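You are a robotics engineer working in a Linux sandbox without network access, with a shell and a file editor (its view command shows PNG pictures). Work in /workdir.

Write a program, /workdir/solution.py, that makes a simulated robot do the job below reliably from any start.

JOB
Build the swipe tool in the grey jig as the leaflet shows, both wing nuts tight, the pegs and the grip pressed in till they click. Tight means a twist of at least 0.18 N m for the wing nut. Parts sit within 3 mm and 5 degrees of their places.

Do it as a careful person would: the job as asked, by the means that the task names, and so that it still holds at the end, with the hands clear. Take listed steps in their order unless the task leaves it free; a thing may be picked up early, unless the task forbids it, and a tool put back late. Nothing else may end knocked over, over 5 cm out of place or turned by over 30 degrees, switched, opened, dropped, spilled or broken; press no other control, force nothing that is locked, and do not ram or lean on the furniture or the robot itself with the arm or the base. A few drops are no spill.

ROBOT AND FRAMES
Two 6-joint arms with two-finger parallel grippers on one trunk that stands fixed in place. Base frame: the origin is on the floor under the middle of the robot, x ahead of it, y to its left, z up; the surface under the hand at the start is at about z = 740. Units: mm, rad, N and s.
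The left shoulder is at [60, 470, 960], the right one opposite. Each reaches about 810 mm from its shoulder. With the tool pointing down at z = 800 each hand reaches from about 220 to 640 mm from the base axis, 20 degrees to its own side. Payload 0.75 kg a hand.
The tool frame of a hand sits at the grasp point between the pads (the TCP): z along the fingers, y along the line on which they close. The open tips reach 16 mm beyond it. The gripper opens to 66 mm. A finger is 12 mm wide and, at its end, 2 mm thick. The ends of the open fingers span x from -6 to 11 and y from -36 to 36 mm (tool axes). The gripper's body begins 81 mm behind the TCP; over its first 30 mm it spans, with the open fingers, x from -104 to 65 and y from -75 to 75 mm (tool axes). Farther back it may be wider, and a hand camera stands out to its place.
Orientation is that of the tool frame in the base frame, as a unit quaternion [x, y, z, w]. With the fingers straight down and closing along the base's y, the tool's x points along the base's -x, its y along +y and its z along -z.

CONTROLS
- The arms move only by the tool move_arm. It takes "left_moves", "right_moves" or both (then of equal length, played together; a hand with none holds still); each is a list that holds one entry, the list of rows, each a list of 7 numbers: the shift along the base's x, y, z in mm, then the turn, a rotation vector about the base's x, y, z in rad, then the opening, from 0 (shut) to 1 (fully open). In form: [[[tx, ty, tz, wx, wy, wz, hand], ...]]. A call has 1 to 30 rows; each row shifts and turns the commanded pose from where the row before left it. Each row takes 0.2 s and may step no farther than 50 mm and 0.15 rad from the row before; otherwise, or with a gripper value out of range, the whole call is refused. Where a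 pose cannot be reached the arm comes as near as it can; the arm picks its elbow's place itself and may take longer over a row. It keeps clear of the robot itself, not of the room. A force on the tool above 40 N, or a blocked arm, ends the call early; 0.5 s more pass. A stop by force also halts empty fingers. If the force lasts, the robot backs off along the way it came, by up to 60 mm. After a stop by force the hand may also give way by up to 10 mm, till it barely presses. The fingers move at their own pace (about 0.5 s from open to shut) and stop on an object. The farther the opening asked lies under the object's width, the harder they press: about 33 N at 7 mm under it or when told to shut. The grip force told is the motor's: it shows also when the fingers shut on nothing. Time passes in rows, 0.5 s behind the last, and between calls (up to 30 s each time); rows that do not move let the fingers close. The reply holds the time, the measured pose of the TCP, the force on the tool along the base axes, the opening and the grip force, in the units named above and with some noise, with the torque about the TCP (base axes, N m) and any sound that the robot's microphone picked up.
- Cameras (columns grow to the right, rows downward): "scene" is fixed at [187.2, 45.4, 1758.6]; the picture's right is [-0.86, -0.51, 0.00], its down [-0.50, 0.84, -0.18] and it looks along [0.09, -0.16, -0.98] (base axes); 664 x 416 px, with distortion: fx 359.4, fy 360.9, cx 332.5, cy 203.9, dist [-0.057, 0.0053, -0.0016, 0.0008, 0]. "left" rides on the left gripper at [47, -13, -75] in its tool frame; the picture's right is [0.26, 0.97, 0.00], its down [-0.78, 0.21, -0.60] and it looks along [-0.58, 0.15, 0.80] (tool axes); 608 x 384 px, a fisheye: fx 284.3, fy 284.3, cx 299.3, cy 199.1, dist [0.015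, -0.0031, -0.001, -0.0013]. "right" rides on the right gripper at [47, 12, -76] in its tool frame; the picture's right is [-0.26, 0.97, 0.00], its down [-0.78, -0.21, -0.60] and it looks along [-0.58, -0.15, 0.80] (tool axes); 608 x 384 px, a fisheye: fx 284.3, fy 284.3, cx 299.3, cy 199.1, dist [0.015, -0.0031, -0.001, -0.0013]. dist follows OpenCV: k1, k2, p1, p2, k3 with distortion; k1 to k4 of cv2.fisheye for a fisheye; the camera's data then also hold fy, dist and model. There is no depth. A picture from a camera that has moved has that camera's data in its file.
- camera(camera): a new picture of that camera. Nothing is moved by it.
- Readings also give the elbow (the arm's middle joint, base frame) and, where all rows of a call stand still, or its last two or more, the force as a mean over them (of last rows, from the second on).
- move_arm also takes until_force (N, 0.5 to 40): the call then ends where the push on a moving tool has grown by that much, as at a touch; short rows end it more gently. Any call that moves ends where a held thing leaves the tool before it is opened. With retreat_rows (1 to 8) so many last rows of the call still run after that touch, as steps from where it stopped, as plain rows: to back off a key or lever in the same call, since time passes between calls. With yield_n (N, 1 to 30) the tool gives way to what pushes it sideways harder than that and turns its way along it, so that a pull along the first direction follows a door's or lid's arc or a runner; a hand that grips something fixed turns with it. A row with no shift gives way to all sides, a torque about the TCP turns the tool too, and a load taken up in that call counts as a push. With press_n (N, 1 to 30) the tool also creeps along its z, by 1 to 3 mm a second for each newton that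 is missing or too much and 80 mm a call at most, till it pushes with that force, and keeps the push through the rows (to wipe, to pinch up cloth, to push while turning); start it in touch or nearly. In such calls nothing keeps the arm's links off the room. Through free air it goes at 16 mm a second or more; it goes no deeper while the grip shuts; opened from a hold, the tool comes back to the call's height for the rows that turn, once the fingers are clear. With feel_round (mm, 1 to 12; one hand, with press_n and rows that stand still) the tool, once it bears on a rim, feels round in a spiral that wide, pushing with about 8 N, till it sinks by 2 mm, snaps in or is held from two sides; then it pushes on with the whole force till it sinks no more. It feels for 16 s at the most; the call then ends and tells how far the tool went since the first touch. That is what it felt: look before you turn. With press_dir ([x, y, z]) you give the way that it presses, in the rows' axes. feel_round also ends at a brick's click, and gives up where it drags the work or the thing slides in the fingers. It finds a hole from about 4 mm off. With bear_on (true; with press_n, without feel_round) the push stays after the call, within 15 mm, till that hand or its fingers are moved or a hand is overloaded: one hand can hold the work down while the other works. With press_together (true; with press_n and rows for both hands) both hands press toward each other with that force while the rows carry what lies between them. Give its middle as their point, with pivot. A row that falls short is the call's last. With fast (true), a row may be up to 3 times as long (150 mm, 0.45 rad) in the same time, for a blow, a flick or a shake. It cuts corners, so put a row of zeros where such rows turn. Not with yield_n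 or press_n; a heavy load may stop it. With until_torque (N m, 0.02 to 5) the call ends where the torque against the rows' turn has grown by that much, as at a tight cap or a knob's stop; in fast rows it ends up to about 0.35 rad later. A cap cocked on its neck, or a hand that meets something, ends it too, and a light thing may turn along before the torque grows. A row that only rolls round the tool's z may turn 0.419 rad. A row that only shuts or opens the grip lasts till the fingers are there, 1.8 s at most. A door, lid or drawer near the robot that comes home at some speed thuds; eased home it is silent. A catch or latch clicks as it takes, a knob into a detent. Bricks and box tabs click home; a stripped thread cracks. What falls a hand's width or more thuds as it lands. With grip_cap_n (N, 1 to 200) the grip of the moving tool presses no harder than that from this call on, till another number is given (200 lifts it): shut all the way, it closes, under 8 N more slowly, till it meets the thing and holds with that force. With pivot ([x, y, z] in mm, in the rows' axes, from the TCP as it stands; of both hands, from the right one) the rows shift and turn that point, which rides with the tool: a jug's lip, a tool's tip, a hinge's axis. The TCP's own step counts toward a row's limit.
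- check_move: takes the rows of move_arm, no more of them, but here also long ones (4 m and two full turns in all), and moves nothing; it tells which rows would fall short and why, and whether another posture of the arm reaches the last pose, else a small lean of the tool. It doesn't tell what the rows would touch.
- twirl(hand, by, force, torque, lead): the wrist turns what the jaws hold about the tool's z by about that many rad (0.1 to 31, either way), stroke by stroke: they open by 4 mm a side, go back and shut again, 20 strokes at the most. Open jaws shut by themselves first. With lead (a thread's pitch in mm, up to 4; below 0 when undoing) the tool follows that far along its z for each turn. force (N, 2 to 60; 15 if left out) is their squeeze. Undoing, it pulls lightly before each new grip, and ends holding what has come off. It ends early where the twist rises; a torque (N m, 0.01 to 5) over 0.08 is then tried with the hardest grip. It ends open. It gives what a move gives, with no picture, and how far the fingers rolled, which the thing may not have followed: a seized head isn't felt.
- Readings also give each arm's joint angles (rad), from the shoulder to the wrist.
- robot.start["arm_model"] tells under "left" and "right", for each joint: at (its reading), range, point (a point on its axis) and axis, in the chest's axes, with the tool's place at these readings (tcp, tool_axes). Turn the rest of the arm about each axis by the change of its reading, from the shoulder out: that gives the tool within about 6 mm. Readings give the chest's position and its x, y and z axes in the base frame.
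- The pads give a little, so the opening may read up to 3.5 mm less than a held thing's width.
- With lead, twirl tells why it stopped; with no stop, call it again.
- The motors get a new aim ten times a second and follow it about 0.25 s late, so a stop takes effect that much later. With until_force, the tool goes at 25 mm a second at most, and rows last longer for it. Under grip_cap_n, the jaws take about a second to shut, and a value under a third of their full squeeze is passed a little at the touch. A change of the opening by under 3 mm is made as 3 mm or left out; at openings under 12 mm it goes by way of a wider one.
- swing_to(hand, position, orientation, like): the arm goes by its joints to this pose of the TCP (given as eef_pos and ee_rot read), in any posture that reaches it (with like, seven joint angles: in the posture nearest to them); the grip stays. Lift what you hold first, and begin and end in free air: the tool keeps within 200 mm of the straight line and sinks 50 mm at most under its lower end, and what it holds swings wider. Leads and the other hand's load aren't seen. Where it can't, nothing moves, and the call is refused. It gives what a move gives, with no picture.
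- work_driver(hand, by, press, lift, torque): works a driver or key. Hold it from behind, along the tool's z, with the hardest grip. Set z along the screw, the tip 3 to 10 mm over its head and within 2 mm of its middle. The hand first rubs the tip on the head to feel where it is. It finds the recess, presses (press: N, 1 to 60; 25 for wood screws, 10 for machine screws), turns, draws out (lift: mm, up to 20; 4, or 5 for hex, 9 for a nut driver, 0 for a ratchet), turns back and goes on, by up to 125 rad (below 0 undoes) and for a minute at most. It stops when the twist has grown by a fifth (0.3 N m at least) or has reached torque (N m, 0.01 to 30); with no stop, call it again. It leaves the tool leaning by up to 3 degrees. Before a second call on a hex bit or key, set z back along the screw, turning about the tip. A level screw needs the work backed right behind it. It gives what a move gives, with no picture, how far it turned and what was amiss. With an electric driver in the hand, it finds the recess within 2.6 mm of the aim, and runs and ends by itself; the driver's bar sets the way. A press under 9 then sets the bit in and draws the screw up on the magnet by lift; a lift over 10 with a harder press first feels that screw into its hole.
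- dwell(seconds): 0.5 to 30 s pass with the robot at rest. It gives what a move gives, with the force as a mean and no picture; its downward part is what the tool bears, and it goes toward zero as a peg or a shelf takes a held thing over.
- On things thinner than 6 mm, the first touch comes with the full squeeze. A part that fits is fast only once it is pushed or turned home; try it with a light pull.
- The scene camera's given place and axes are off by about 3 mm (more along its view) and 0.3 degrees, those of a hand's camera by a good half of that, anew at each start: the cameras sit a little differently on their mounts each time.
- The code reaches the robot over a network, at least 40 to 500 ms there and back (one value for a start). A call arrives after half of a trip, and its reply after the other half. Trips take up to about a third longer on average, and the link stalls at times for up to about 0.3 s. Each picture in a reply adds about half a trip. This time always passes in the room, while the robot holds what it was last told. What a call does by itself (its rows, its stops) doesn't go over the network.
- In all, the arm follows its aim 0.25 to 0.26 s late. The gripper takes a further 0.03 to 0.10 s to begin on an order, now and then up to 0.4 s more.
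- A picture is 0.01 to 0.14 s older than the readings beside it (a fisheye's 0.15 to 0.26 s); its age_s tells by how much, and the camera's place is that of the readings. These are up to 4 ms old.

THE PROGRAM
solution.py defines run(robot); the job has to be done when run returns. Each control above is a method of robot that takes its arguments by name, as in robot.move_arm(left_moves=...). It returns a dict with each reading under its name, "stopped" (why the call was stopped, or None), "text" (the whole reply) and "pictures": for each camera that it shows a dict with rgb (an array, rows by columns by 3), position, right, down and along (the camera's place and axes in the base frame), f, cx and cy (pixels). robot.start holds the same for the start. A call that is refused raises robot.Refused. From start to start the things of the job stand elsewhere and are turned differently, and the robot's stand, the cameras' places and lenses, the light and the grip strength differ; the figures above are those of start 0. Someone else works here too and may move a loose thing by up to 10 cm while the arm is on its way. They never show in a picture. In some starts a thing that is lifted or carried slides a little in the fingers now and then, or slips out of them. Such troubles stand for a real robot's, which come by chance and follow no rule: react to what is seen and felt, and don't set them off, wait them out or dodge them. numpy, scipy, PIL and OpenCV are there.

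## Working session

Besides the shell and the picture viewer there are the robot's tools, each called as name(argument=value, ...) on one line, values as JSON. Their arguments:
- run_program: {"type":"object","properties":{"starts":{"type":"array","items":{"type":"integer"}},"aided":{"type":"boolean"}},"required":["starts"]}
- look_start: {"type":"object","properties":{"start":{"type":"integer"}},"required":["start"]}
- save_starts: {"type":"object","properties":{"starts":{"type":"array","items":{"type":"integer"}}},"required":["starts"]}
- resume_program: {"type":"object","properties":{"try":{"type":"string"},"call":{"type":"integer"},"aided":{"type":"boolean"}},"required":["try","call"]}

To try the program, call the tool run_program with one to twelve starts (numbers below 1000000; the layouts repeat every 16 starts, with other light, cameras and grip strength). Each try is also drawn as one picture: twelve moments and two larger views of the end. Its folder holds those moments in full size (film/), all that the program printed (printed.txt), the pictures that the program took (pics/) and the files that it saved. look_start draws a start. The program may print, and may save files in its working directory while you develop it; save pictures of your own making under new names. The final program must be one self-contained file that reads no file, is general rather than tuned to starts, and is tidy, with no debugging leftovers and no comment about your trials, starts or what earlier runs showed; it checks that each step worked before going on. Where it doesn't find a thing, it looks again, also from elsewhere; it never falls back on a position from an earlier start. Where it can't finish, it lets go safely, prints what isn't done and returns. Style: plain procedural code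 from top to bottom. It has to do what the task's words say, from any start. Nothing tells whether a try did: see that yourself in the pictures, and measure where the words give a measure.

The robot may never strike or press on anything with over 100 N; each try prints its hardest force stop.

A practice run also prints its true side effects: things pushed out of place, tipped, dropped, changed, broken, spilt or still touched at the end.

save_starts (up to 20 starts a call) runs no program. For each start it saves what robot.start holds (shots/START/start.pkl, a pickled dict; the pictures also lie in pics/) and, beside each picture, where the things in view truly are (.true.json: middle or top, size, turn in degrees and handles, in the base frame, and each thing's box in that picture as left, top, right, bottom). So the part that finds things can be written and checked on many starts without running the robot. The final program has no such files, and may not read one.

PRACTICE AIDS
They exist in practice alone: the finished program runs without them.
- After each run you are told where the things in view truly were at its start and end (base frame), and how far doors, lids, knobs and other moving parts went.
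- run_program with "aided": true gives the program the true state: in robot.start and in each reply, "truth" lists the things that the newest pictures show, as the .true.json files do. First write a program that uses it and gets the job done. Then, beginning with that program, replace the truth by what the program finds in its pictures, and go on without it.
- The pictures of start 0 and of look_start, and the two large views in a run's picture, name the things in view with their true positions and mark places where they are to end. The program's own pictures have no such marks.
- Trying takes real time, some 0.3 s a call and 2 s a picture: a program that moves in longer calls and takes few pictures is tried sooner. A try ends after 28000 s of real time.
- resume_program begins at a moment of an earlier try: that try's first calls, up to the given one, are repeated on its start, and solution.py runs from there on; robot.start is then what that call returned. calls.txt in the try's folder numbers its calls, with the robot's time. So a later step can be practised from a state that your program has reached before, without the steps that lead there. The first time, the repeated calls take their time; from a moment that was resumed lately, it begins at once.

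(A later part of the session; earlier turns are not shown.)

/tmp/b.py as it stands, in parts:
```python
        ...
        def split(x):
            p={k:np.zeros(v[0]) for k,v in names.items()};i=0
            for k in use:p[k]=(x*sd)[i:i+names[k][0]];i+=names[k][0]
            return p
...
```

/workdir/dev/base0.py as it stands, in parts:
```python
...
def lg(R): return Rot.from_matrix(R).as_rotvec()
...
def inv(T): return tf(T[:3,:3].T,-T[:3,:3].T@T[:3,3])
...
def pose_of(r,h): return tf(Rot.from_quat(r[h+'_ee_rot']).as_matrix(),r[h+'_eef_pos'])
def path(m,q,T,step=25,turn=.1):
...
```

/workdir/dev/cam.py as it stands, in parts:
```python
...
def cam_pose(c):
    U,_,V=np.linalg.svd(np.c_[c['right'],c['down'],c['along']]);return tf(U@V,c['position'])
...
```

View /tmp/a.png

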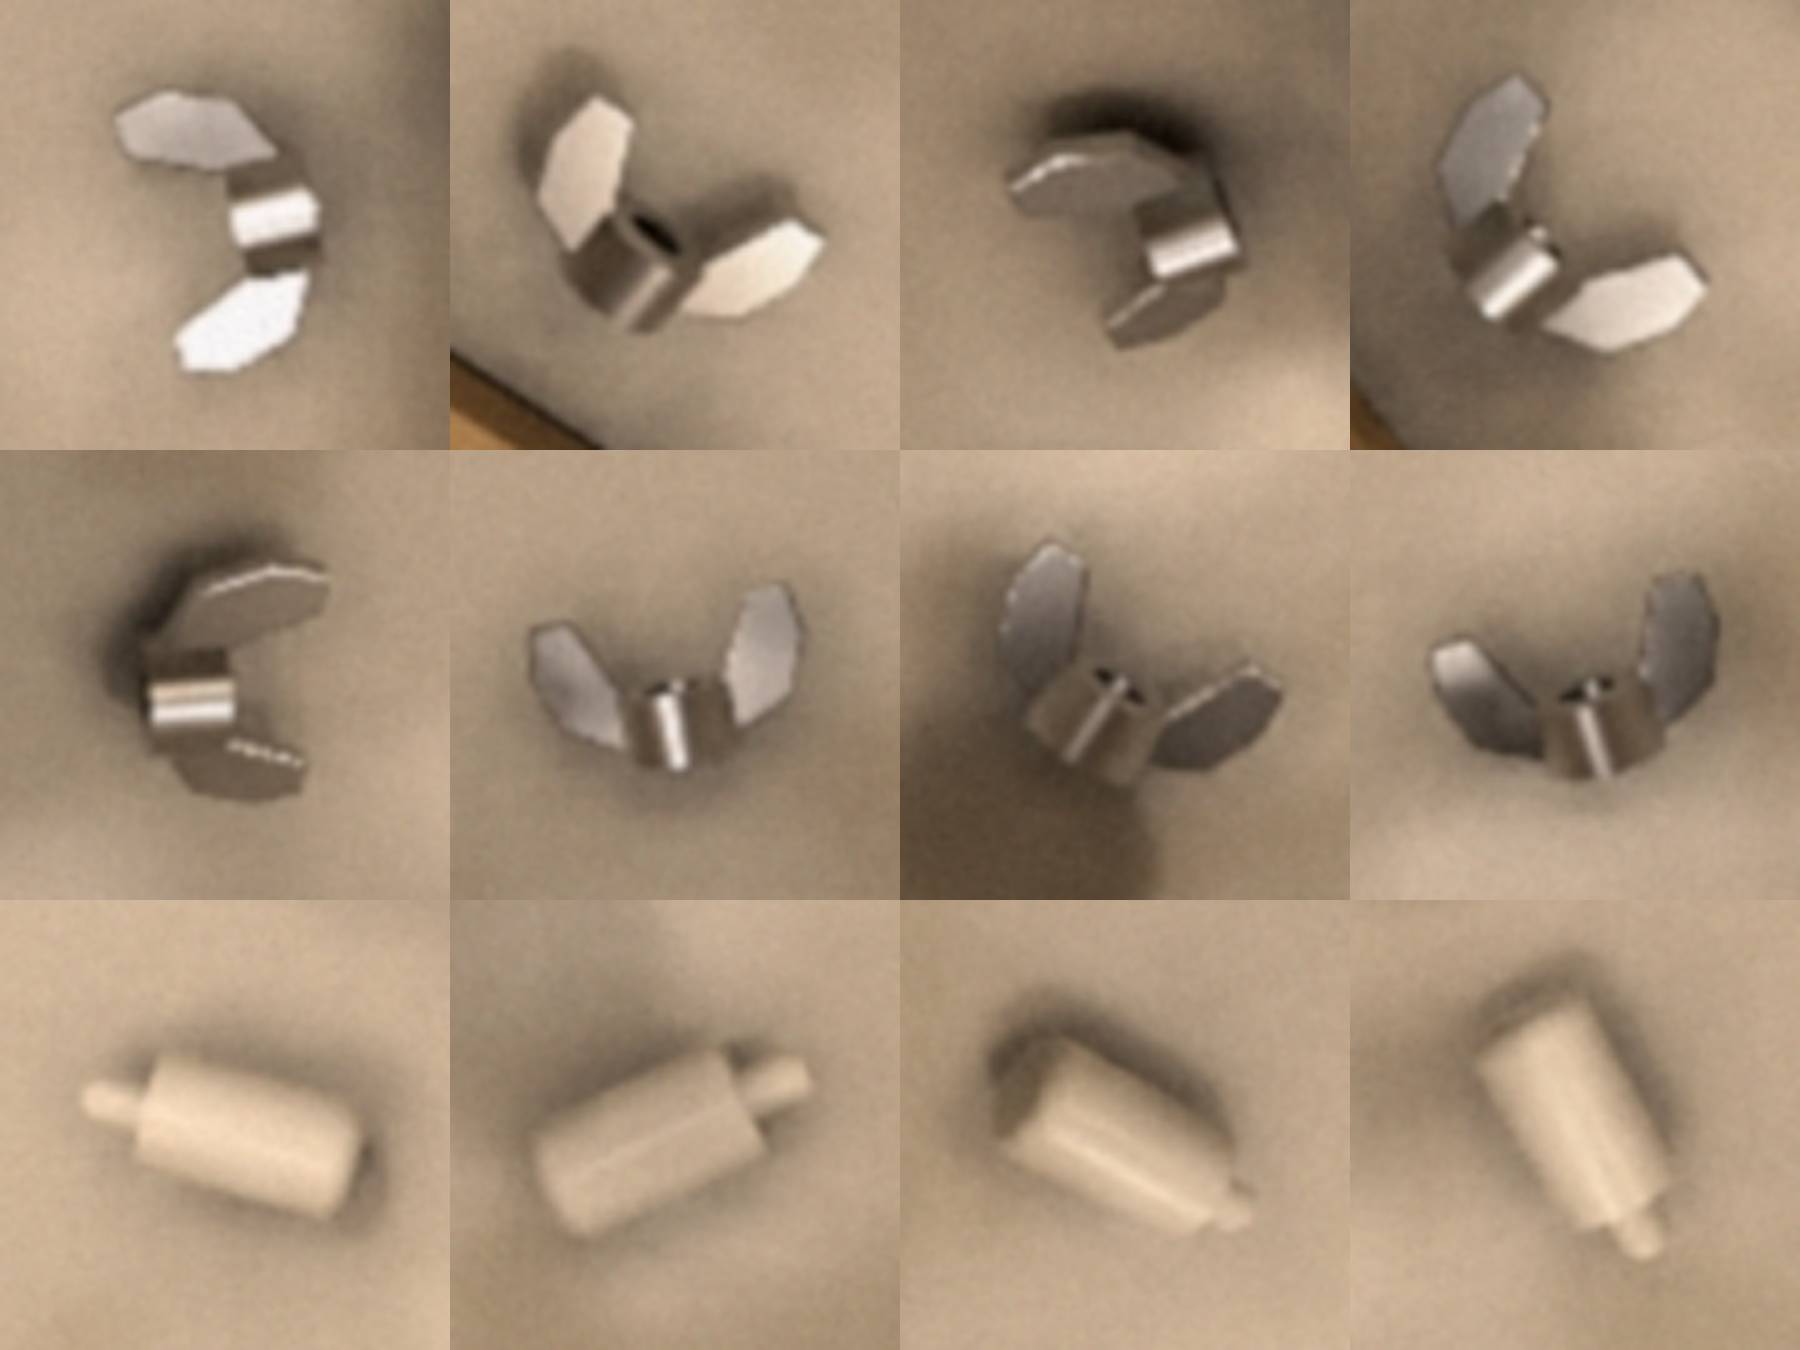

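```bash
cd /workdir && ls -la . dev runs shots/0 && cat dev/base0.py dev/cam.py
```

```text
.:
total 36
drwxr-xr-x  7 agent agent 4096 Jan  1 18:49 .
drwxr-xr-x 22 root  root  4096 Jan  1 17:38 ..
drwxr-xr-x  2 agent agent 4096 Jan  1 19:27 dev
drwxr-xr-x  2 agent agent 4096 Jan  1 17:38 pics
drwxr-xr-x  6 agent agent 4096 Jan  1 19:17 runs
drwxr-xr-x 18 agent agent 4096 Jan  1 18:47 shots
-rw-r--r--  1 agent agent 4624 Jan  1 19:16 solution.py
drwxr-xr-x  3 agent agent 4096 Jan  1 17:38 start0

dev:
total 28
drwxr-xr-x 2 agent agent 4096 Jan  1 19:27 .
drwxr-xr-x 7 agent agent 4096 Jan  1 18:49 ..
-rw-r--r-- 1 agent agent 2261 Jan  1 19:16 base0.py
-rw-r--r-- 1 agent agent 1750 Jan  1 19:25 cam.py
-rw-r--r-- 1 agent agent 3487 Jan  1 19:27 edge0.py
-rw-r--r-- 1 agent agent 1108 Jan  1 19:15 kin.py
-rw-r--r-- 1 agent agent  626 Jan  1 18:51 mont.py

runs:
total 24
drwxr-xr-x 6 agent agent 4096 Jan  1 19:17 .
drwxr-xr-x 7 agent agent 4096 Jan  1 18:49 ..
drwxr-xr-x 4 agent agent 4096 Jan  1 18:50 002_start0
drwxr-xr-x 4 agent agent 4096 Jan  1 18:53 003_start0
drwxr-xr-x 4 agent agent 4096 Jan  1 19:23 004_start15
drwxr-xr-x 4 agent agent 4096 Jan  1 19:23 004_start3

shots/0:
total 2196
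drwxr-xr-x  3 agent agent    4096 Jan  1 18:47 .
drwxr-xr-x 18 agent agent    4096 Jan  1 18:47 ..
drwxr-xr-x  2 agent agent    4096 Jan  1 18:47 pics
-rw-r--r--  1 agent agent 2234454 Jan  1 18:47 start.pkl
import numpy as np, cv2, pickle, time
from scipy.spatial.transform import Rotation as Rot
np.set_printoptions(precision=2, suppress=True, linewidth=200)
J6=[0,1,3,4,5,6]
def rv(w): return cv2.Rodrigues(np.asarray(w,float))[0]
def lg(R): return Rot.from_matrix(R).as_rotvec()
def tf(R=np.eye(3),p=(0,0,0)):
    T=np.eye(4);T[:3,:3]=R;T[:3,3]=p;return T
def inv(T): return tf(T[:3,:3].T,-T[:3,:3].T@T[:3,3])
def ap(T,P): return np.asarray(P,float)@T[:3,:3].T+T[:3,3]
def rx(d): return rv([np.radians(d),0,0])
def ry(d): return rv([0,np.radians(d),0])
def rz(d): return rv([0,0,np.radians(d)])
DOWN=np.diag([-1.,1,-1])
def ori(yaw=0,pitch=0,roll=0): return rz(yaw)@ry(-pitch)@rx(roll)@DOWN
def model(start,h):
    m=start['arm_model'][h]
    C=np.array(start['chest position']);A=np.array(start['chest axes']).T
    ax=np.array(m['axis'])[J6]@A.T; ax/=np.linalg.norm(ax,axis=1)[:,None]
    U,_,V=np.linalg.svd(A@np.array(m['tool_axes']).T)
    return dict(at=np.array(m['at'])[J6],pt=np.array(m['point'])[J6]@A.T+C,ax=ax,T=tf(U@V,A@m['tcp']+C),rng=np.array(m['range'])[J6])
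def fk(m,q):
    R=np.eye(3);t=np.zeros(3);P=[];A=[]
    for i in range(6):
        P.append(R@m['pt'][i]+t);A.append(R@m['ax'][i])
        Ri=rv(m['ax'][i]*(q[i]-m['at'][i]))
        t=R@(m['pt'][i]-Ri@m['pt'][i])+t;R=R@Ri
    T=tf(R,t)@m['T'];P=np.array(P);A=np.array(A)
    return T,np.vstack([np.cross(A,T[:3,3]-P).T,A.T])
def diff(A,B): return np.r_[A[:3,3]-B[:3,3],lg(A[:3,:3]@B[:3,:3].T)]
def ik(m,T,q):
    q=np.array(q,float)
    for _ in range(40):
        T1,J=fk(m,q);e=diff(T,T1)
        if np.abs(e*[1,1,1,300,300,300]).max()<1e-3:return q
        d=np.linalg.solve(J,e);q=q+d*min(1,.3/np.abs(d).max())
    return None
def between(A,B,s):
    d=diff(B,A);return tf(rv(d[3:]*s)@A[:3,:3],A[:3,3]+d[:3]*s)
def pose_of(r,h): return tf(Rot.from_quat(r[h+'_ee_rot']).as_matrix(),r[h+'_eef_pos'])
def path(m,q,T,step=25,turn=.1):
    A=fk(m,q)[0];d=diff(T,A)
    n=int(max(1,np.ceil(np.linalg.norm(d[:3])/step),np.ceil(np.linalg.norm(d[3:])/turn)))
    Q=[]
    for k in range(n):
        q1=ik(m,between(A,T,(k+1)/n),q)
        if q1 is None or (q1<m['rng'][:,0]+.08).any() or (q1>m['rng'][:,1]-.08).any() or np.abs(q1-q).max()>.5: return None
        q=q1;Q.append(q)
    return Q
from base0 import *
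def cam_pose(c):
    U,_,V=np.linalg.svd(np.c_[c['right'],c['down'],c['along']]);return tf(U@V,c['position'])
def proj(c,P):
    P=np.asarray(P,float);k=c['dist']
    if c['model']=='fisheye':
        r=np.hypot(P[...,0],P[...,1])+1e-9;t=np.arctan2(r,P[...,2]);t2=t*t
        s=t*(1+t2*(k[0]+t2*(k[1]+t2*(k[2]+t2*k[3]))))/r
        return np.stack([c['cx']+c['f']*s*P[...,0],c['cy']+c['fy']*s*P[...,1]],-1)
    x=P[...,0]/P[...,2];y=P[...,1]/P[...,2];r2=x*x+y*y;s=1+r2*(k[0]+r2*(k[1]+r2*k[4]))
    return np.stack([c['cx']+c['f']*(x*s+2*k[2]*x*y+k[3]*(r2+2*x*x)),c['cy']+c['fy']*(y*s+k[2]*(r2+2*y*y)+2*k[3]*x*y)],-1)
def rays(c,uv):
    uv=np.asarray(uv,float);k=c['dist']
    x=(uv[...,0]-c['cx'])/c['f'];y=(uv[...,1]-c['cy'])/c['fy'];d=np.hypot(x,y)+1e-9;t=d.copy()
    for _ in range(8):
        t2=t*t;t=d/(1+t2*(k[0]+t2*(k[1]+t2*(k[2]+t2*k[3]))))
    return np.stack([np.sin(t)*x/d,np.sin(t)*y/d,np.cos(t)],-1)
def rect(c,C,z,x0,x1,y0,y1,s):
    X,Y=np.meshgrid(np.arange(x0,x1,1/s),np.arange(y1,y0,-1/s))
    uv=proj(c,ap(inv(C),np.stack([X,Y,X*0+z],-1))).astype(np.float32)
    return cv2.remap(np.ascontiguousarray(c['rgb'][...,::-1]),uv[...,0],uv[...,1],cv2.INTER_CUBIC)
def grid(im,x0,x1,y0,y1,s,step=10):
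    im=im.copy()
    for x in range(int(np.ceil(x0/step)*step),int(x1),step):
        for y in range(int(np.ceil(y0/step)*step),int(y1),step):
            cv2.circle(im,(int(round((x-x0)*s)),int(round((y1-y)*s))),1,(0,255,0) if x%50 or y%50 else (0,0,255),-1)
        if x%(2*step)==0: cv2.putText(im,str(x),(int((x-x0)*s)-8,12),0,.35,(255,255,0),1)
    for y in range(int(np.ceil(y0/step)*step),int(y1),step):
        if y%(2*step)==0: cv2.putText(im,str(y),(0,int((y1-y)*s)+3),0,.35,(255,255,0),1)
    return im
```

```bash
cd /workdir && cat dev/edge0.py && cat solution.py && cat dev/mont.py
```

```text
from cam import *
def seg(a,b,out,step=3.):
    a=np.array(a,float);b=np.array(b,float);n=max(1,int(round(np.linalg.norm(b-a)/step)))
    P=a+(b-a)*((np.arange(n)+.5)/n)[:,None]
    t=(b-a)/np.linalg.norm(b-a)
    return np.c_[P,np.tile(t,(n,1)),np.tile(out,(n,1))]
def ring(c,r,n=12,sign=-1):
    a=np.arange(n)*2*np.pi/n;u=np.c_[np.cos(a),np.sin(a),0*a]
    return np.c_[np.array(c)+r*u,np.cross([0,0,1],u),sign*u]
def dproj(c,P):
    u=proj(c,P);return u,np.stack([(proj(c,P+e*.01)-u)/.01 for e in np.eye(3)],-1)
def profiles(img,u,n,L,h=.5):
    s=np.arange(-L,L+1e-6,h);t=np.c_[-n[:,1],n[:,0]];acc=0
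    for k in(-.8,0,.8):
        X=(u[:,None]+s[None,:,None]*n[:,None]+k*t[:,None]).astype(np.float32)
        acc=acc+cv2.remap(img,X[...,0],X[...,1],cv2.INTER_CUBIC,borderMode=cv2.BORDER_REPLICATE)
    return s,acc/3
def geom(c,T,E):
    P=ap(T,E[:,:3]);u,D=dproj(c,P)
    t=np.einsum('nij,nj->ni',D,E[:,3:6]@T[:3,:3].T);t/=np.linalg.norm(t,axis=1)[:,None]+1e-9
    n=np.c_[-t[:,1],t[:,0]];o=np.einsum('nij,nj->ni',D,E[:,6:9]@T[:3,:3].T)
    n*=np.sign((n*o).sum(1))[:,None]
    g=np.einsum('ni,nij->nj',n,D)
    return P,u,n,np.c_[g,np.cross(P,g)]
def measure(img,u,n,pol,sig):
    s,p=profiles(img,u,n,3*sig+2)
    g=(p[:,2:]-p[:,:-2])*pol[:,None];s=s[1:-1]
    pk=np.zeros_like(g,bool);pk[:,1:-1]=(g[:,1:-1]>=g[:,:-2])&(g[:,1:-1]>g[:,2:])
    sc=np.where(pk,g,0)*np.exp(-.5*(s/(1.5*sig))**2)
    k=np.clip(sc.argmax(1),1,len(s)-2);i=np.arange(len(k))
    a,b,d=g[i,k-1],g[i,k],g[i,k+1]
    off=s[k]+.5*np.clip(.5*(a-d)/np.minimum(a-2*b+d,-1e-6),-1,1)
    return off,np.where(sc.max(1)>0,b,0)
def paddle_edges(g):
    hw,hl,ww,wl,py,g1,g2,r=g
    E=[seg((hw,-hl+4,0),(hw,hl-4,0),(1,0,0)),seg((-wl,-8,0),(-wl,8,0),(-1,0,0))]
    for s in(1,-1):
        E+=[seg((-hw,s*(ww+2),0),(-hw,s*(hl-4),0),(-1,0,0)),seg((-hw+4,s*hl,0),(hw-4,s*hl,0),(0,s,0)),seg((-wl+7,s*ww,0),(-hw-2,s*ww,0),(0,s,0))]
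    E+=[ring(c,r) for c in((0,py,0),(0,-py,0),(-g1,0,0),(-g2,0,0))]
    return np.vstack(E)
def dark_mask(c):
    im=cv2.GaussianBlur(c['rgb'].astype(np.float32).max(2),(0,0),1)
    m=cv2.morphologyEx((im<68).astype(np.uint8),cv2.MORPH_OPEN,np.ones((9,9),np.uint8))
    return cv2.dilate(m,np.ones((9,9),np.uint8))
def inview(c,u,mask):
    h,w=mask.shape;ok=(u[:,0]>3)&(u[:,0]<w-4)&(u[:,1]>3)&(u[:,1]<h-4)
    ui=np.clip(u,0,[w-1,h-1]).round().astype(int)
    return ok&(mask[ui[:,1],ui[:,0]]==0)
def fit(c,T,E,pol,mask,sigs=(8,6,4,3,2,1.2,.8,.6)):
    img=np.ascontiguousarray(c['rgb'][...,0].astype(np.float32))
    for sig in sigs:
        P,u,n,J=geom(c,T,E);ok=inview(c,u,mask)&(P[:,2]>0)
        if ok.sum()<20:return T,0,None
        off,b=measure(img,u[ok],n[ok],pol[ok],sig);J=J[ok];x=np.zeros(6)
        w0=np.clip(b/20,0,1)**2
        for _ in range(5):
            r=off-J@x;w=w0/(1+(r/(.5*sig))**2)**2
            H=J.T@(J*w[:,None])/(sig*sig)+np.diag([1/5**2]*3+[1/.1**2]*3)
            x=np.linalg.solve(H,J.T@(w*off)/(sig*sig))
        T=tf(rv(x[3:]),x[:3])@T
    r=off-J@x;good=(abs(r)<.7)&(b>8)
    return T,good.sum(),dict(idx=np.where(ok)[0][good],u=(u[ok]+off[:,None]*n[ok])[good],n=n[ok][good],frac=good.mean(),rms=r[good].std() if good.any() else 9)
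def draw(c,T,E,s=2,col=(0,255,0),im=None):
    if im is None: im=cv2.resize(c['rgb'][...,::-1],None,fx=s,fy=s,interpolation=cv2.INTER_CUBIC)
    for p in (proj(c,ap(T,E[:,:3]))+.5)*s-.5:
        if np.abs(p).max()<5000: cv2.circle(im,(int(round(p[0]*16)),int(round(p[1]*16))),10,col,-1,cv2.LINE_AA,4)
    return im
import numpy as np, cv2, pickle, time
from scipy.spatial.transform import Rotation as Rot
np.set_printoptions(precision=2, suppress=True, linewidth=200)
J6=[0,1,3,4,5,6]
def rv(w): return cv2.Rodrigues(np.asarray(w,float))[0]
def lg(R): return Rot.from_matrix(R).as_rotvec()
def tf(R=np.eye(3),p=(0,0,0)):
    T=np.eye(4);T[:3,:3]=R;T[:3,3]=p;return T
def inv(T): return tf(T[:3,:3].T,-T[:3,:3].T@T[:3,3])
def ap(T,P): return np.asarray(P,float)@T[:3,:3].T+T[:3,3]
def rx(d): return rv([np.radians(d),0,0])
def ry(d): return rv([0,np.radians(d),0])
def rz(d): return rv([0,0,np.radians(d)])
DOWN=np.diag([-1.,1,-1])
def ori(yaw=0,pitch=0,roll=0): return rz(yaw)@ry(-pitch)@rx(roll)@DOWN
def model(start,h):
    m=start['arm_model'][h]
    C=np.array(start['chest position']);A=np.array(start['chest axes']).T
    ax=np.array(m['axis'])[J6]@A.T; ax/=np.linalg.norm(ax,axis=1)[:,None]
    U,_,V=np.linalg.svd(A@np.array(m['tool_axes']).T)
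    return dict(at=np.array(m['at'])[J6],pt=np.array(m['point'])[J6]@A.T+C,ax=ax,T=tf(U@V,A@m['tcp']+C),rng=np.array(m['range'])[J6])
def fk(m,q):
    R=np.eye(3);t=np.zeros(3);P=[];A=[]
    for i in range(6):
        P.append(R@m['pt'][i]+t);A.append(R@m['ax'][i])
        Ri=rv(m['ax'][i]*(q[i]-m['at'][i]))
        t=R@(m['pt'][i]-Ri@m['pt'][i])+t;R=R@Ri
    T=tf(R,t)@m['T'];P=np.array(P);A=np.array(A)
    return T,np.vstack([np.cross(A,T[:3,3]-P).T,A.T])
def diff(A,B): return np.r_[A[:3,3]-B[:3,3],lg(A[:3,:3]@B[:3,:3].T)]
def ik(m,T,q):
    q=np.array(q,float)
    for _ in range(40):
        T1,J=fk(m,q);e=diff(T,T1)
        if np.abs(e*[1,1,1,300,300,300]).max()<1e-3:return q
        d=np.linalg.solve(J,e);q=q+d*min(1,.3/np.abs(d).max())
    return None
def between(A,B,s):
    d=diff(B,A);return tf(rv(d[3:]*s)@A[:3,:3],A[:3,3]+d[:3]*s)
def pose_of(r,h): return tf(Rot.from_quat(r[h+'_ee_rot']).as_matrix(),r[h+'_eef_pos'])
def path(m,q,T,step=25,turn=.1):
    A=fk(m,q)[0];d=diff(T,A)
    n=int(max(1,np.ceil(np.linalg.norm(d[:3])/step),np.ceil(np.linalg.norm(d[3:])/turn)))
    Q=[]
    for k in range(n):
        q1=ik(m,between(A,T,(k+1)/n),q)
        if q1 is None or (q1<m['rng'][:,0]+.08).any() or (q1>m['rng'][:,1]-.08).any() or np.abs(q1-q).max()>.5: return None
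        q=q1;Q.append(q)
    return Q
def run(robot):
    st=robot.start
    LOG=[]
    rng=np.random.default_rng(int(st['left_eef_pos'][0]*10))
    M={h:model(st,h) for h in('left','right')}
    U={h:np.array(st[h+'_joint angles'])[J6] for h in M}
    def go(h,T,g=1.0,pic=True):
        Q=path(M[h],U[h],T,30,.12)
        if Q is None: return False
        A=fk(M[h],U[h])[0];rows=[]
        for q in Q:
            B=fk(M[h],q)[0];rows.append([float(x) for x in diff(B,A)]+[g]);A=B
        for k in range(0,len(rows),28):
            r=robot.move_arm(**{h+'_moves':[rows[k:k+28]+[[0,0,0,0,0,0,g]]]})
            if r['stopped']: print('STOP',r['stopped'])
        e=dict(h=h,Q=[U[h]]+Q,r={k:v for k,v in r.items() if k!='pictures'})
        U[h]=Q[-1]
        if pic: e['pic']=robot.camera(camera=h)['pictures'][h]
        LOG.append(e)
        return True
    tr={t['name']:t for t in st['truth']}
    c=np.array(tr['swipe paddle']['centre'])
    go('left',tf(ori(),[330,330,1000]),pic=False)
    for h in('right','left'):
        n=0
        while n<(36 if h=='right' else 16):
            R=ori(rng.uniform(-110,110),rng.uniform(-35,40),rng.uniform(-25,25))
            p=c+[rng.uniform(-40,70),rng.uniform(-70,70),0]-R@[0,0,rng.uniform(50,160)]
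            if p[2]<830 or p[0]>500: continue
            n+=go(h,tf(R,p))
        if h=='right':
            for t in st['truth']:
                if t['name'] in('wing nut','guide peg','teal grip','parts block'):
                    n=0;k=0
                    while n<4 and k<200:
                        k+=1
                        R=ori(rng.uniform(-130,130),rng.uniform(-15,45),0)
                        p=np.array(t['centre'])-R@[0,0,rng.uniform(50,75) if t['name']!='parts block' else 120]
                        if p[2]<800 or p[0]>520: continue
                        go(h,tf(fk(M[h],U[h])[0][:3,:3],fk(M[h],U[h])[0][:3,3]*[1,1,0]+[0,0,850]),pic=False) if path(M[h],U[h],tf(R,p)) else 0
                        n+=go(h,tf(R,p))
            go('right',tf(ori(),[330,-330,1000]),pic=False)
    c=np.array(tr['strip rest']['centre'])
    n=0
    while n<10:
        R=ori(rng.uniform(-110,110),rng.uniform(-25,40),rng.uniform(-25,25))
        p=c+[rng.uniform(-30,30),rng.uniform(-40,40),0]-R@[0,0,rng.uniform(70,150)]
        if p[2]<815 or p[0]>500: continue
        n+=go('left',tf(R,p))
    pickle.dump((LOG,st),open('log.pkl','wb'))
import sys,cv2,numpy as np
def mont(files,out,cols=2,scale=1.0,rot=False):
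    ims=[]
    for f in files:
        i=cv2.imread(f)
        if rot: i=i[::-1,::-1].copy()
        i=cv2.resize(i,(int(608*scale),int(384*scale)),interpolation=cv2.INTER_CUBIC if scale>1 else cv2.INTER_AREA)
        cv2.putText(i,f.split('/')[-1][:-4],(3,14),0,.5,(0,255,0),1)
        ims.append(i)
    while len(ims)%cols: ims.append(ims[0]*0)
    cv2.imwrite(out,np.vstack([np.hstack(ims[k:k+cols]) for k in range(0,len(ims),cols)]))
if __name__=='__main__':
    mont(sys.argv[5:],sys.argv[1],int(sys.argv[2]),float(sys.argv[3]),int(sys.argv[4]))
```

View /workdir/start0/pics/000_scene.png

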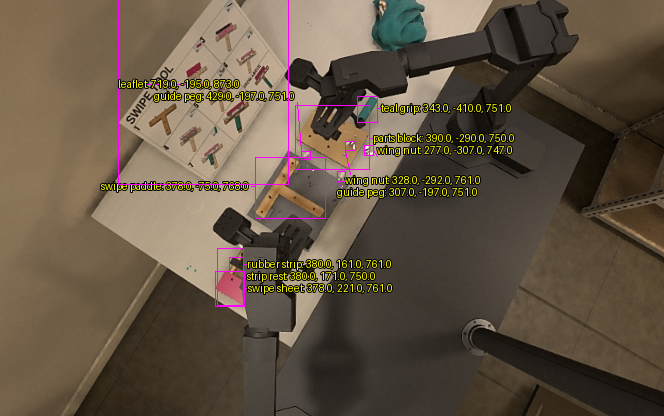

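```bash
cd /workdir && ls runs/002_start0/pics | head -50; python3 - <<'E'
import json
for s in range(16):
    t=json.load(open(f'shots/{s}/pics/000_scene.true.json'))
    t=t if isinstance(t,list) else t.get('things',t)
    print(s,' | '.join(f"{x['name'].split()[-1]} {[round(v) for v in x.get('centre',x.get('top',[]))]} {x.get('turn','')}" for x in t if x['name'] in('swipe paddle','wing nut','guide peg','teal grip','strip rest','parts block')))
print(json.dumps(t[:3],indent=0)[:1500])
E
```

```text
000_left.json
000_left.png
000_right.json
000_right.png
000_scene.json
000_scene.png
002_right.json
002_right.png
004_right.json
004_right.png
007_right.json
007_right.png
009_right.json
009_right.png
012_right.json
012_right.png
014_right.json
014_right.png
016_right.json
016_right.png
019_right.json
019_right.png
021_right.json
021_right.png
023_right.json
023_right.png
027_right.json
027_right.png
029_right.json
029_right.png
032_right.json
032_right.png
034_right.json
034_right.png
036_right.json
036_right.png
039_right.json
039_right.png
041_right.json
041_right.png
044_left.json
044_left.png
046_left.json
046_left.png
047_scene.json
047_scene.png
0 nut [328, -292, 761]  | nut [277, -307, 747]  | peg [307, -197, 751]  | peg [429, -197, 751]  | grip [343, -410, 751]  | block [390, -290, 750]  | paddle [378, -75, 768]  | rest [380, 171, 750] 
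1 nut [588, -126, 747]  | nut [334, -65, 761]  | peg [470, -172, 747]  | peg [444, -266, 747]  | grip [574, -204, 751]  | block [368, -133, 750]  | rest [389, 294, 750]  | paddle [428, 75, 768] 
2 nut [397, -281, 747]  | nut [426, -366, 747]  | peg [468, -418, 747]  | peg [688, -291, 747]  | grip [618, -224, 750]  | rest [475, 156, 750]  | block [588, -302, 750]  | paddle [528, -75, 768] 
3 nut [322, -236, 747]  | nut [425, -373, 747]  | peg [597, -205, 747]  | peg [296, -293, 747]  | grip [293, -75, 751]  | paddle [428, -25, 768]  | rest [487, 190, 750]  | block [440, -240, 750] 
4 nut [596, -378, 747]  | nut [349, -184, 747]  | peg [617, -266, 747]  | peg [627, -308, 747]  | grip [339, -362, 751]  | rest [463, 164, 750]  | paddle [478, -75, 768]  | block [490, -290, 750] 
5 nut [554, -380, 747]  | nut [452, -255, 747]  | peg [567, -54, 747]  | peg [572, -416, 747]  | grip [587, -228, 751]  | block [440, -340, 750]  | rest [475, 122, 750]  | paddle [428, -125, 768] 
6 nut [321, 210, 747]  | nut [535, -83, 747]  | peg [293, -92, 747]  | peg [564, -151, 747]  | grip [271, 2, 751]  | block [433, -138, 750]  | rest [490, 308, 750]  | paddle [427, 75, 768] 
7 nut [437, -335, 747]  | nut [342, -308, 751]  | peg [297, -219, 747]  | peg [572, -89, 747]  | grip [668, -279, 751]  | rest [487, 186, 750]  | paddle [428, -25, 768]  | block [423, -233, 750] 
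8 nut [297, -138, 747]  | nut [552, -272, 747]  | peg [526, -394, 747]  | peg [308, -335, 747]  | grip [555, -11, 750]  | rest [335, 142, 750]  | paddle [428, -75, 768]  | block [439, -298, 750] 
9 nut [475, -157, 746]  | nut [395, -368, 747]  | peg [358, -301, 747]  | peg [302, -218, 747]  | grip [647, -258, 751]  | block [437, -228, 750]  | rest [390, 201, 750]  | paddle [428, -25, 768] 
10 nut [489, -275, 747]  | nut [424, -119, 749]  | peg [523, -97, 747]  | peg [605, -61, 747]  | grip [332, -151, 751]  | rest [460, 258, 750]  | block [490, -190, 750]  | paddle [478, 25, 768] 
11 nut [633, -50, 747]  | nut [335, -67, 747]  | peg [577, -292, 747]  | peg [405, -315, 747]  | grip [445, -299, 753]  | block [490, -190, 750]  | rest [462, 268, 750]  | paddle [478, 25, 768] 
12 nut [590, -80, 748]  | nut [517, -124, 760]  | peg [551, -288, 747]  | peg [625, -240, 747]  | grip [372, -295, 754]  | block [464, -183, 750]  | rest [477, 251, 750]  | paddle [478, 25, 768] 
13 nut [356, -85, 747]  | nut [391, -229, 750]  | peg [384, -168, 747]  | peg [339, -202, 747]  | grip [489, -319, 751]  | block [490, -190, 750]  | rest [450, 263, 750]  | paddle [478, 25, 768] 
14 nut [556, -306, 747]  | nut [328, -425, 747]  | peg [300, -266, 747]  | peg [550, -79, 747]  | grip [390, -497, 751]  | block [440, -340, 750]  | paddle [428, -125, 768]  | rest [456, 108, 750] 
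15 nut [505, -312, 761]  | nut [590, -98, 747]  | peg [572, -287, 747]  | peg [559, -214, 747]  | grip [298, -257, 754]  | rest [407, 224, 750]  | paddle [428, -25, 768]  | block [416, -259, 750] 
[
{
"name": "swipe sheet",
"centre": [
408.0,
274.0,
761.0
],
"size": [
130.0,
56.0,
2.0
],
"yaw": -1.0,
"tilt": 0,
"foot_top_z": [
760.0,
762.0
],
"box": [
233,
119,
283,
170
]
},
{
"name": "rubber strip",
"centre": [
407.0,
214.0,
761.0
],
"size": [
130.0,
20.0,
3.0
],
"yaw": -1.0,
"tilt": 0,
"foot_top_z": [
760.0,
763.0
],
"box": [
258,
138,
303,
182
]
},
{
"name": "clamp bar",
"centre": [
406.0,
161.0,
763.0
],
"size": [
130.0,
22.0,
6.0
],
"yaw": -1.0,
"tilt": 0,
"foot_top_z": [
760.0,
766.0
],
"box": [
274,
151,
321,
197
]
}
]
```

```bash
cd /workdir && python3 dev/mont.py /tmp/m.png 3 0.9 0 runs/002_start0/pics/0{02,04,07,09,12,14,16,19,21}_right.png runs/002_start0/pics/04{4,6}_left.png runs/002_start0/pics/041_right.png
```

```text
(no output)
```

View /tmp/m.png

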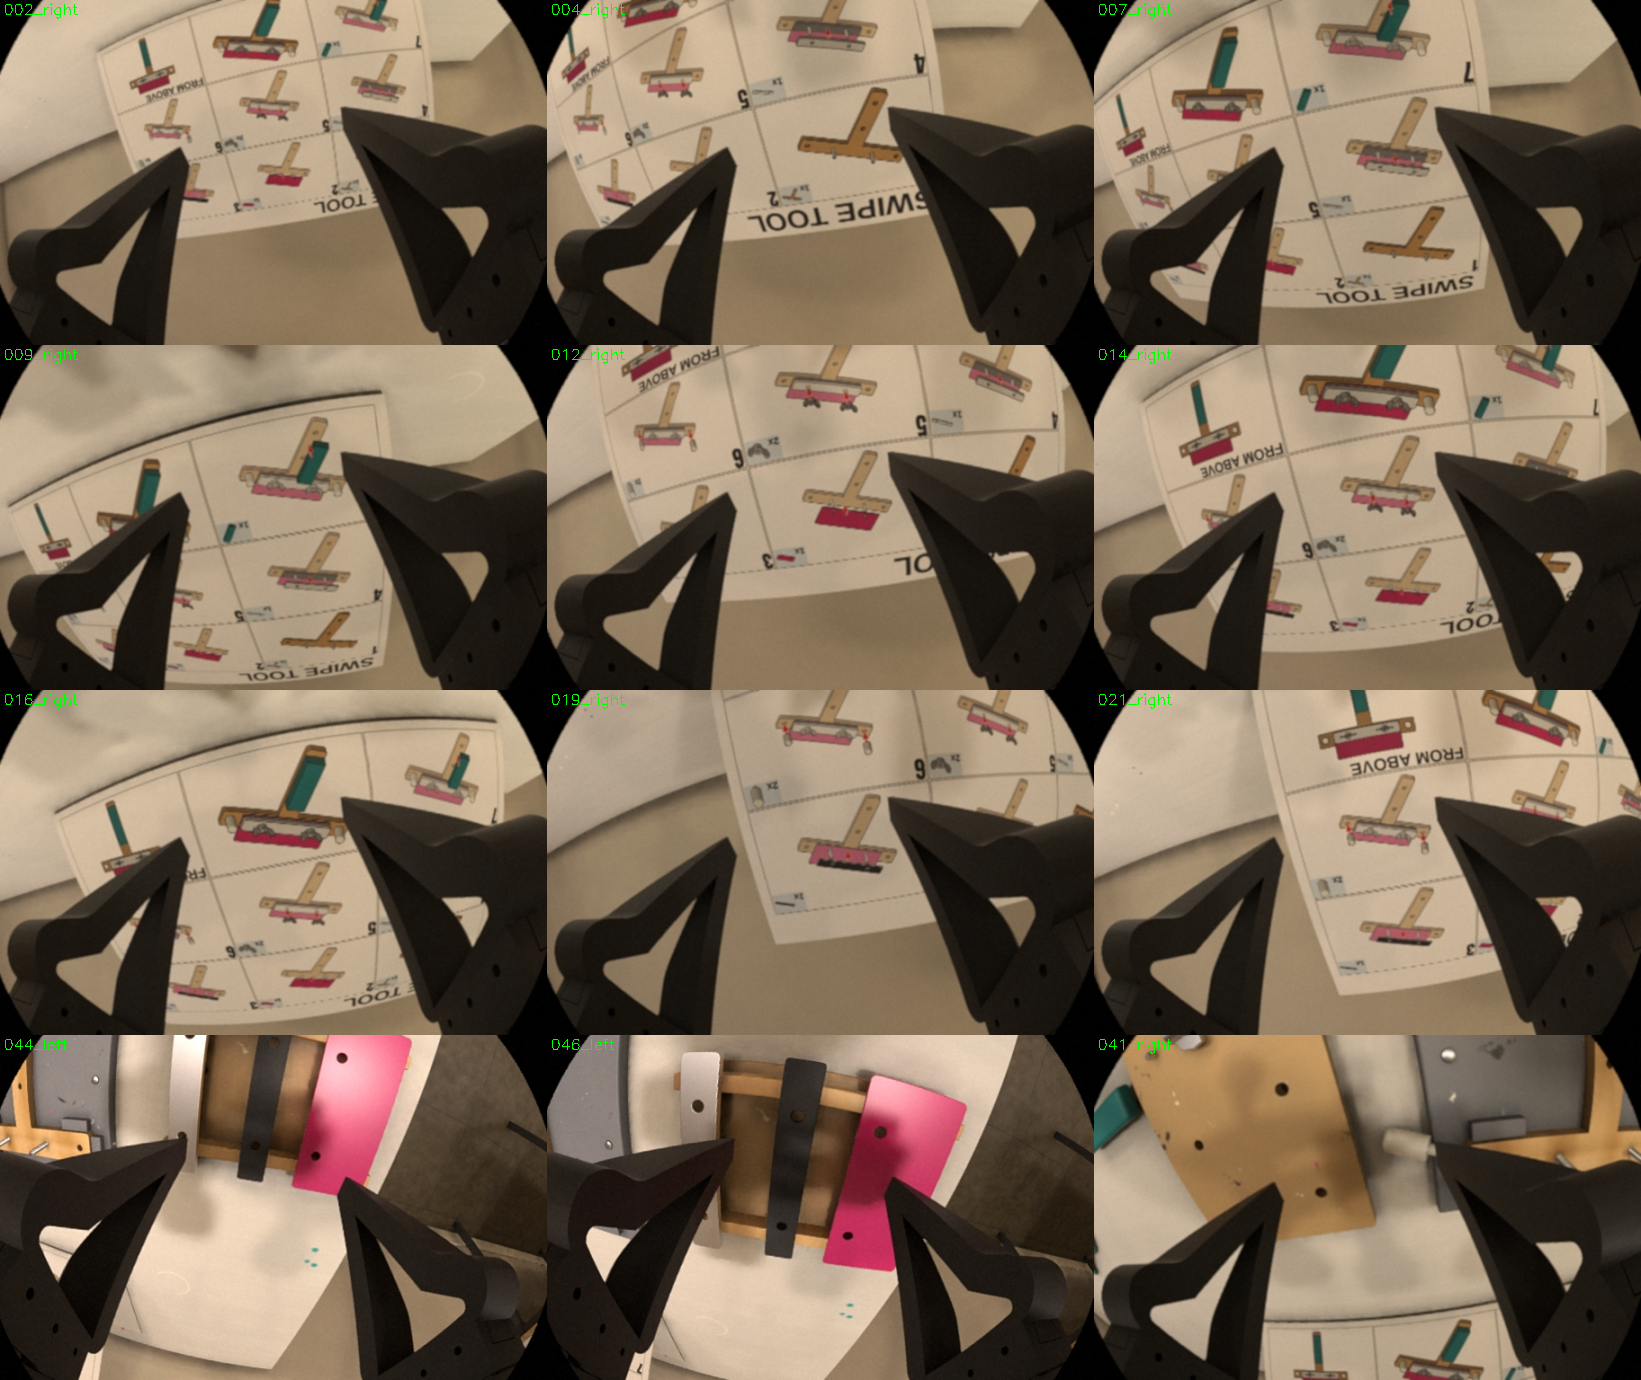

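```bash
cd /workdir && python3 - <<'E'
import json,pickle,sys
sys.path.insert(0,'dev')
from cam import *
for s in range(16):
    st=pickle.load(open(f'shots/{s}/start.pkl','rb'))
    if s<5:
      for h in('left','right'):
        M=inv(pose_of(st,h))@cam_pose(st['pictures'][h]);c=st['pictures'][h]
        print(s,h,M[:3,3],lg(M[:3,:3])*1000,c['f'],c['cx'],c['cy'],st['chest position'])
    t=json.load(open(f'shots/{s}/pics/000_scene.true.json'))
    print(s,' | '.join(f"{x['name'].split()[-1]} z{x['centre'][2]:.0f} y{x.get('yaw')} t{x.get('tilt')} {x.get('foot_top_z')}" for x in t if x['name'] in('wing nut','guide peg','teal grip')))
print([x for x in t if x['name'] in('wing nut','guide peg','teal grip')])
E
```

```text
0 left [ 47.8  -13.03 -75.61] [-545.68 -417.88 1262.81] 284.3 299.3 199.1 [0.1, 0.0, 959.9]
0 right [ 47.71  11.78 -75.42] [-450.17 -580.67 1760.08] 284.3 299.3 199.1 [0.1, 0.0, 959.9]Traceback (most recent call last):
  File "<stdin>", line 11, in <module>
  File "<stdin>", line 11, in <genexpr>
TypeError: string indices must be integers, not 'str'
```

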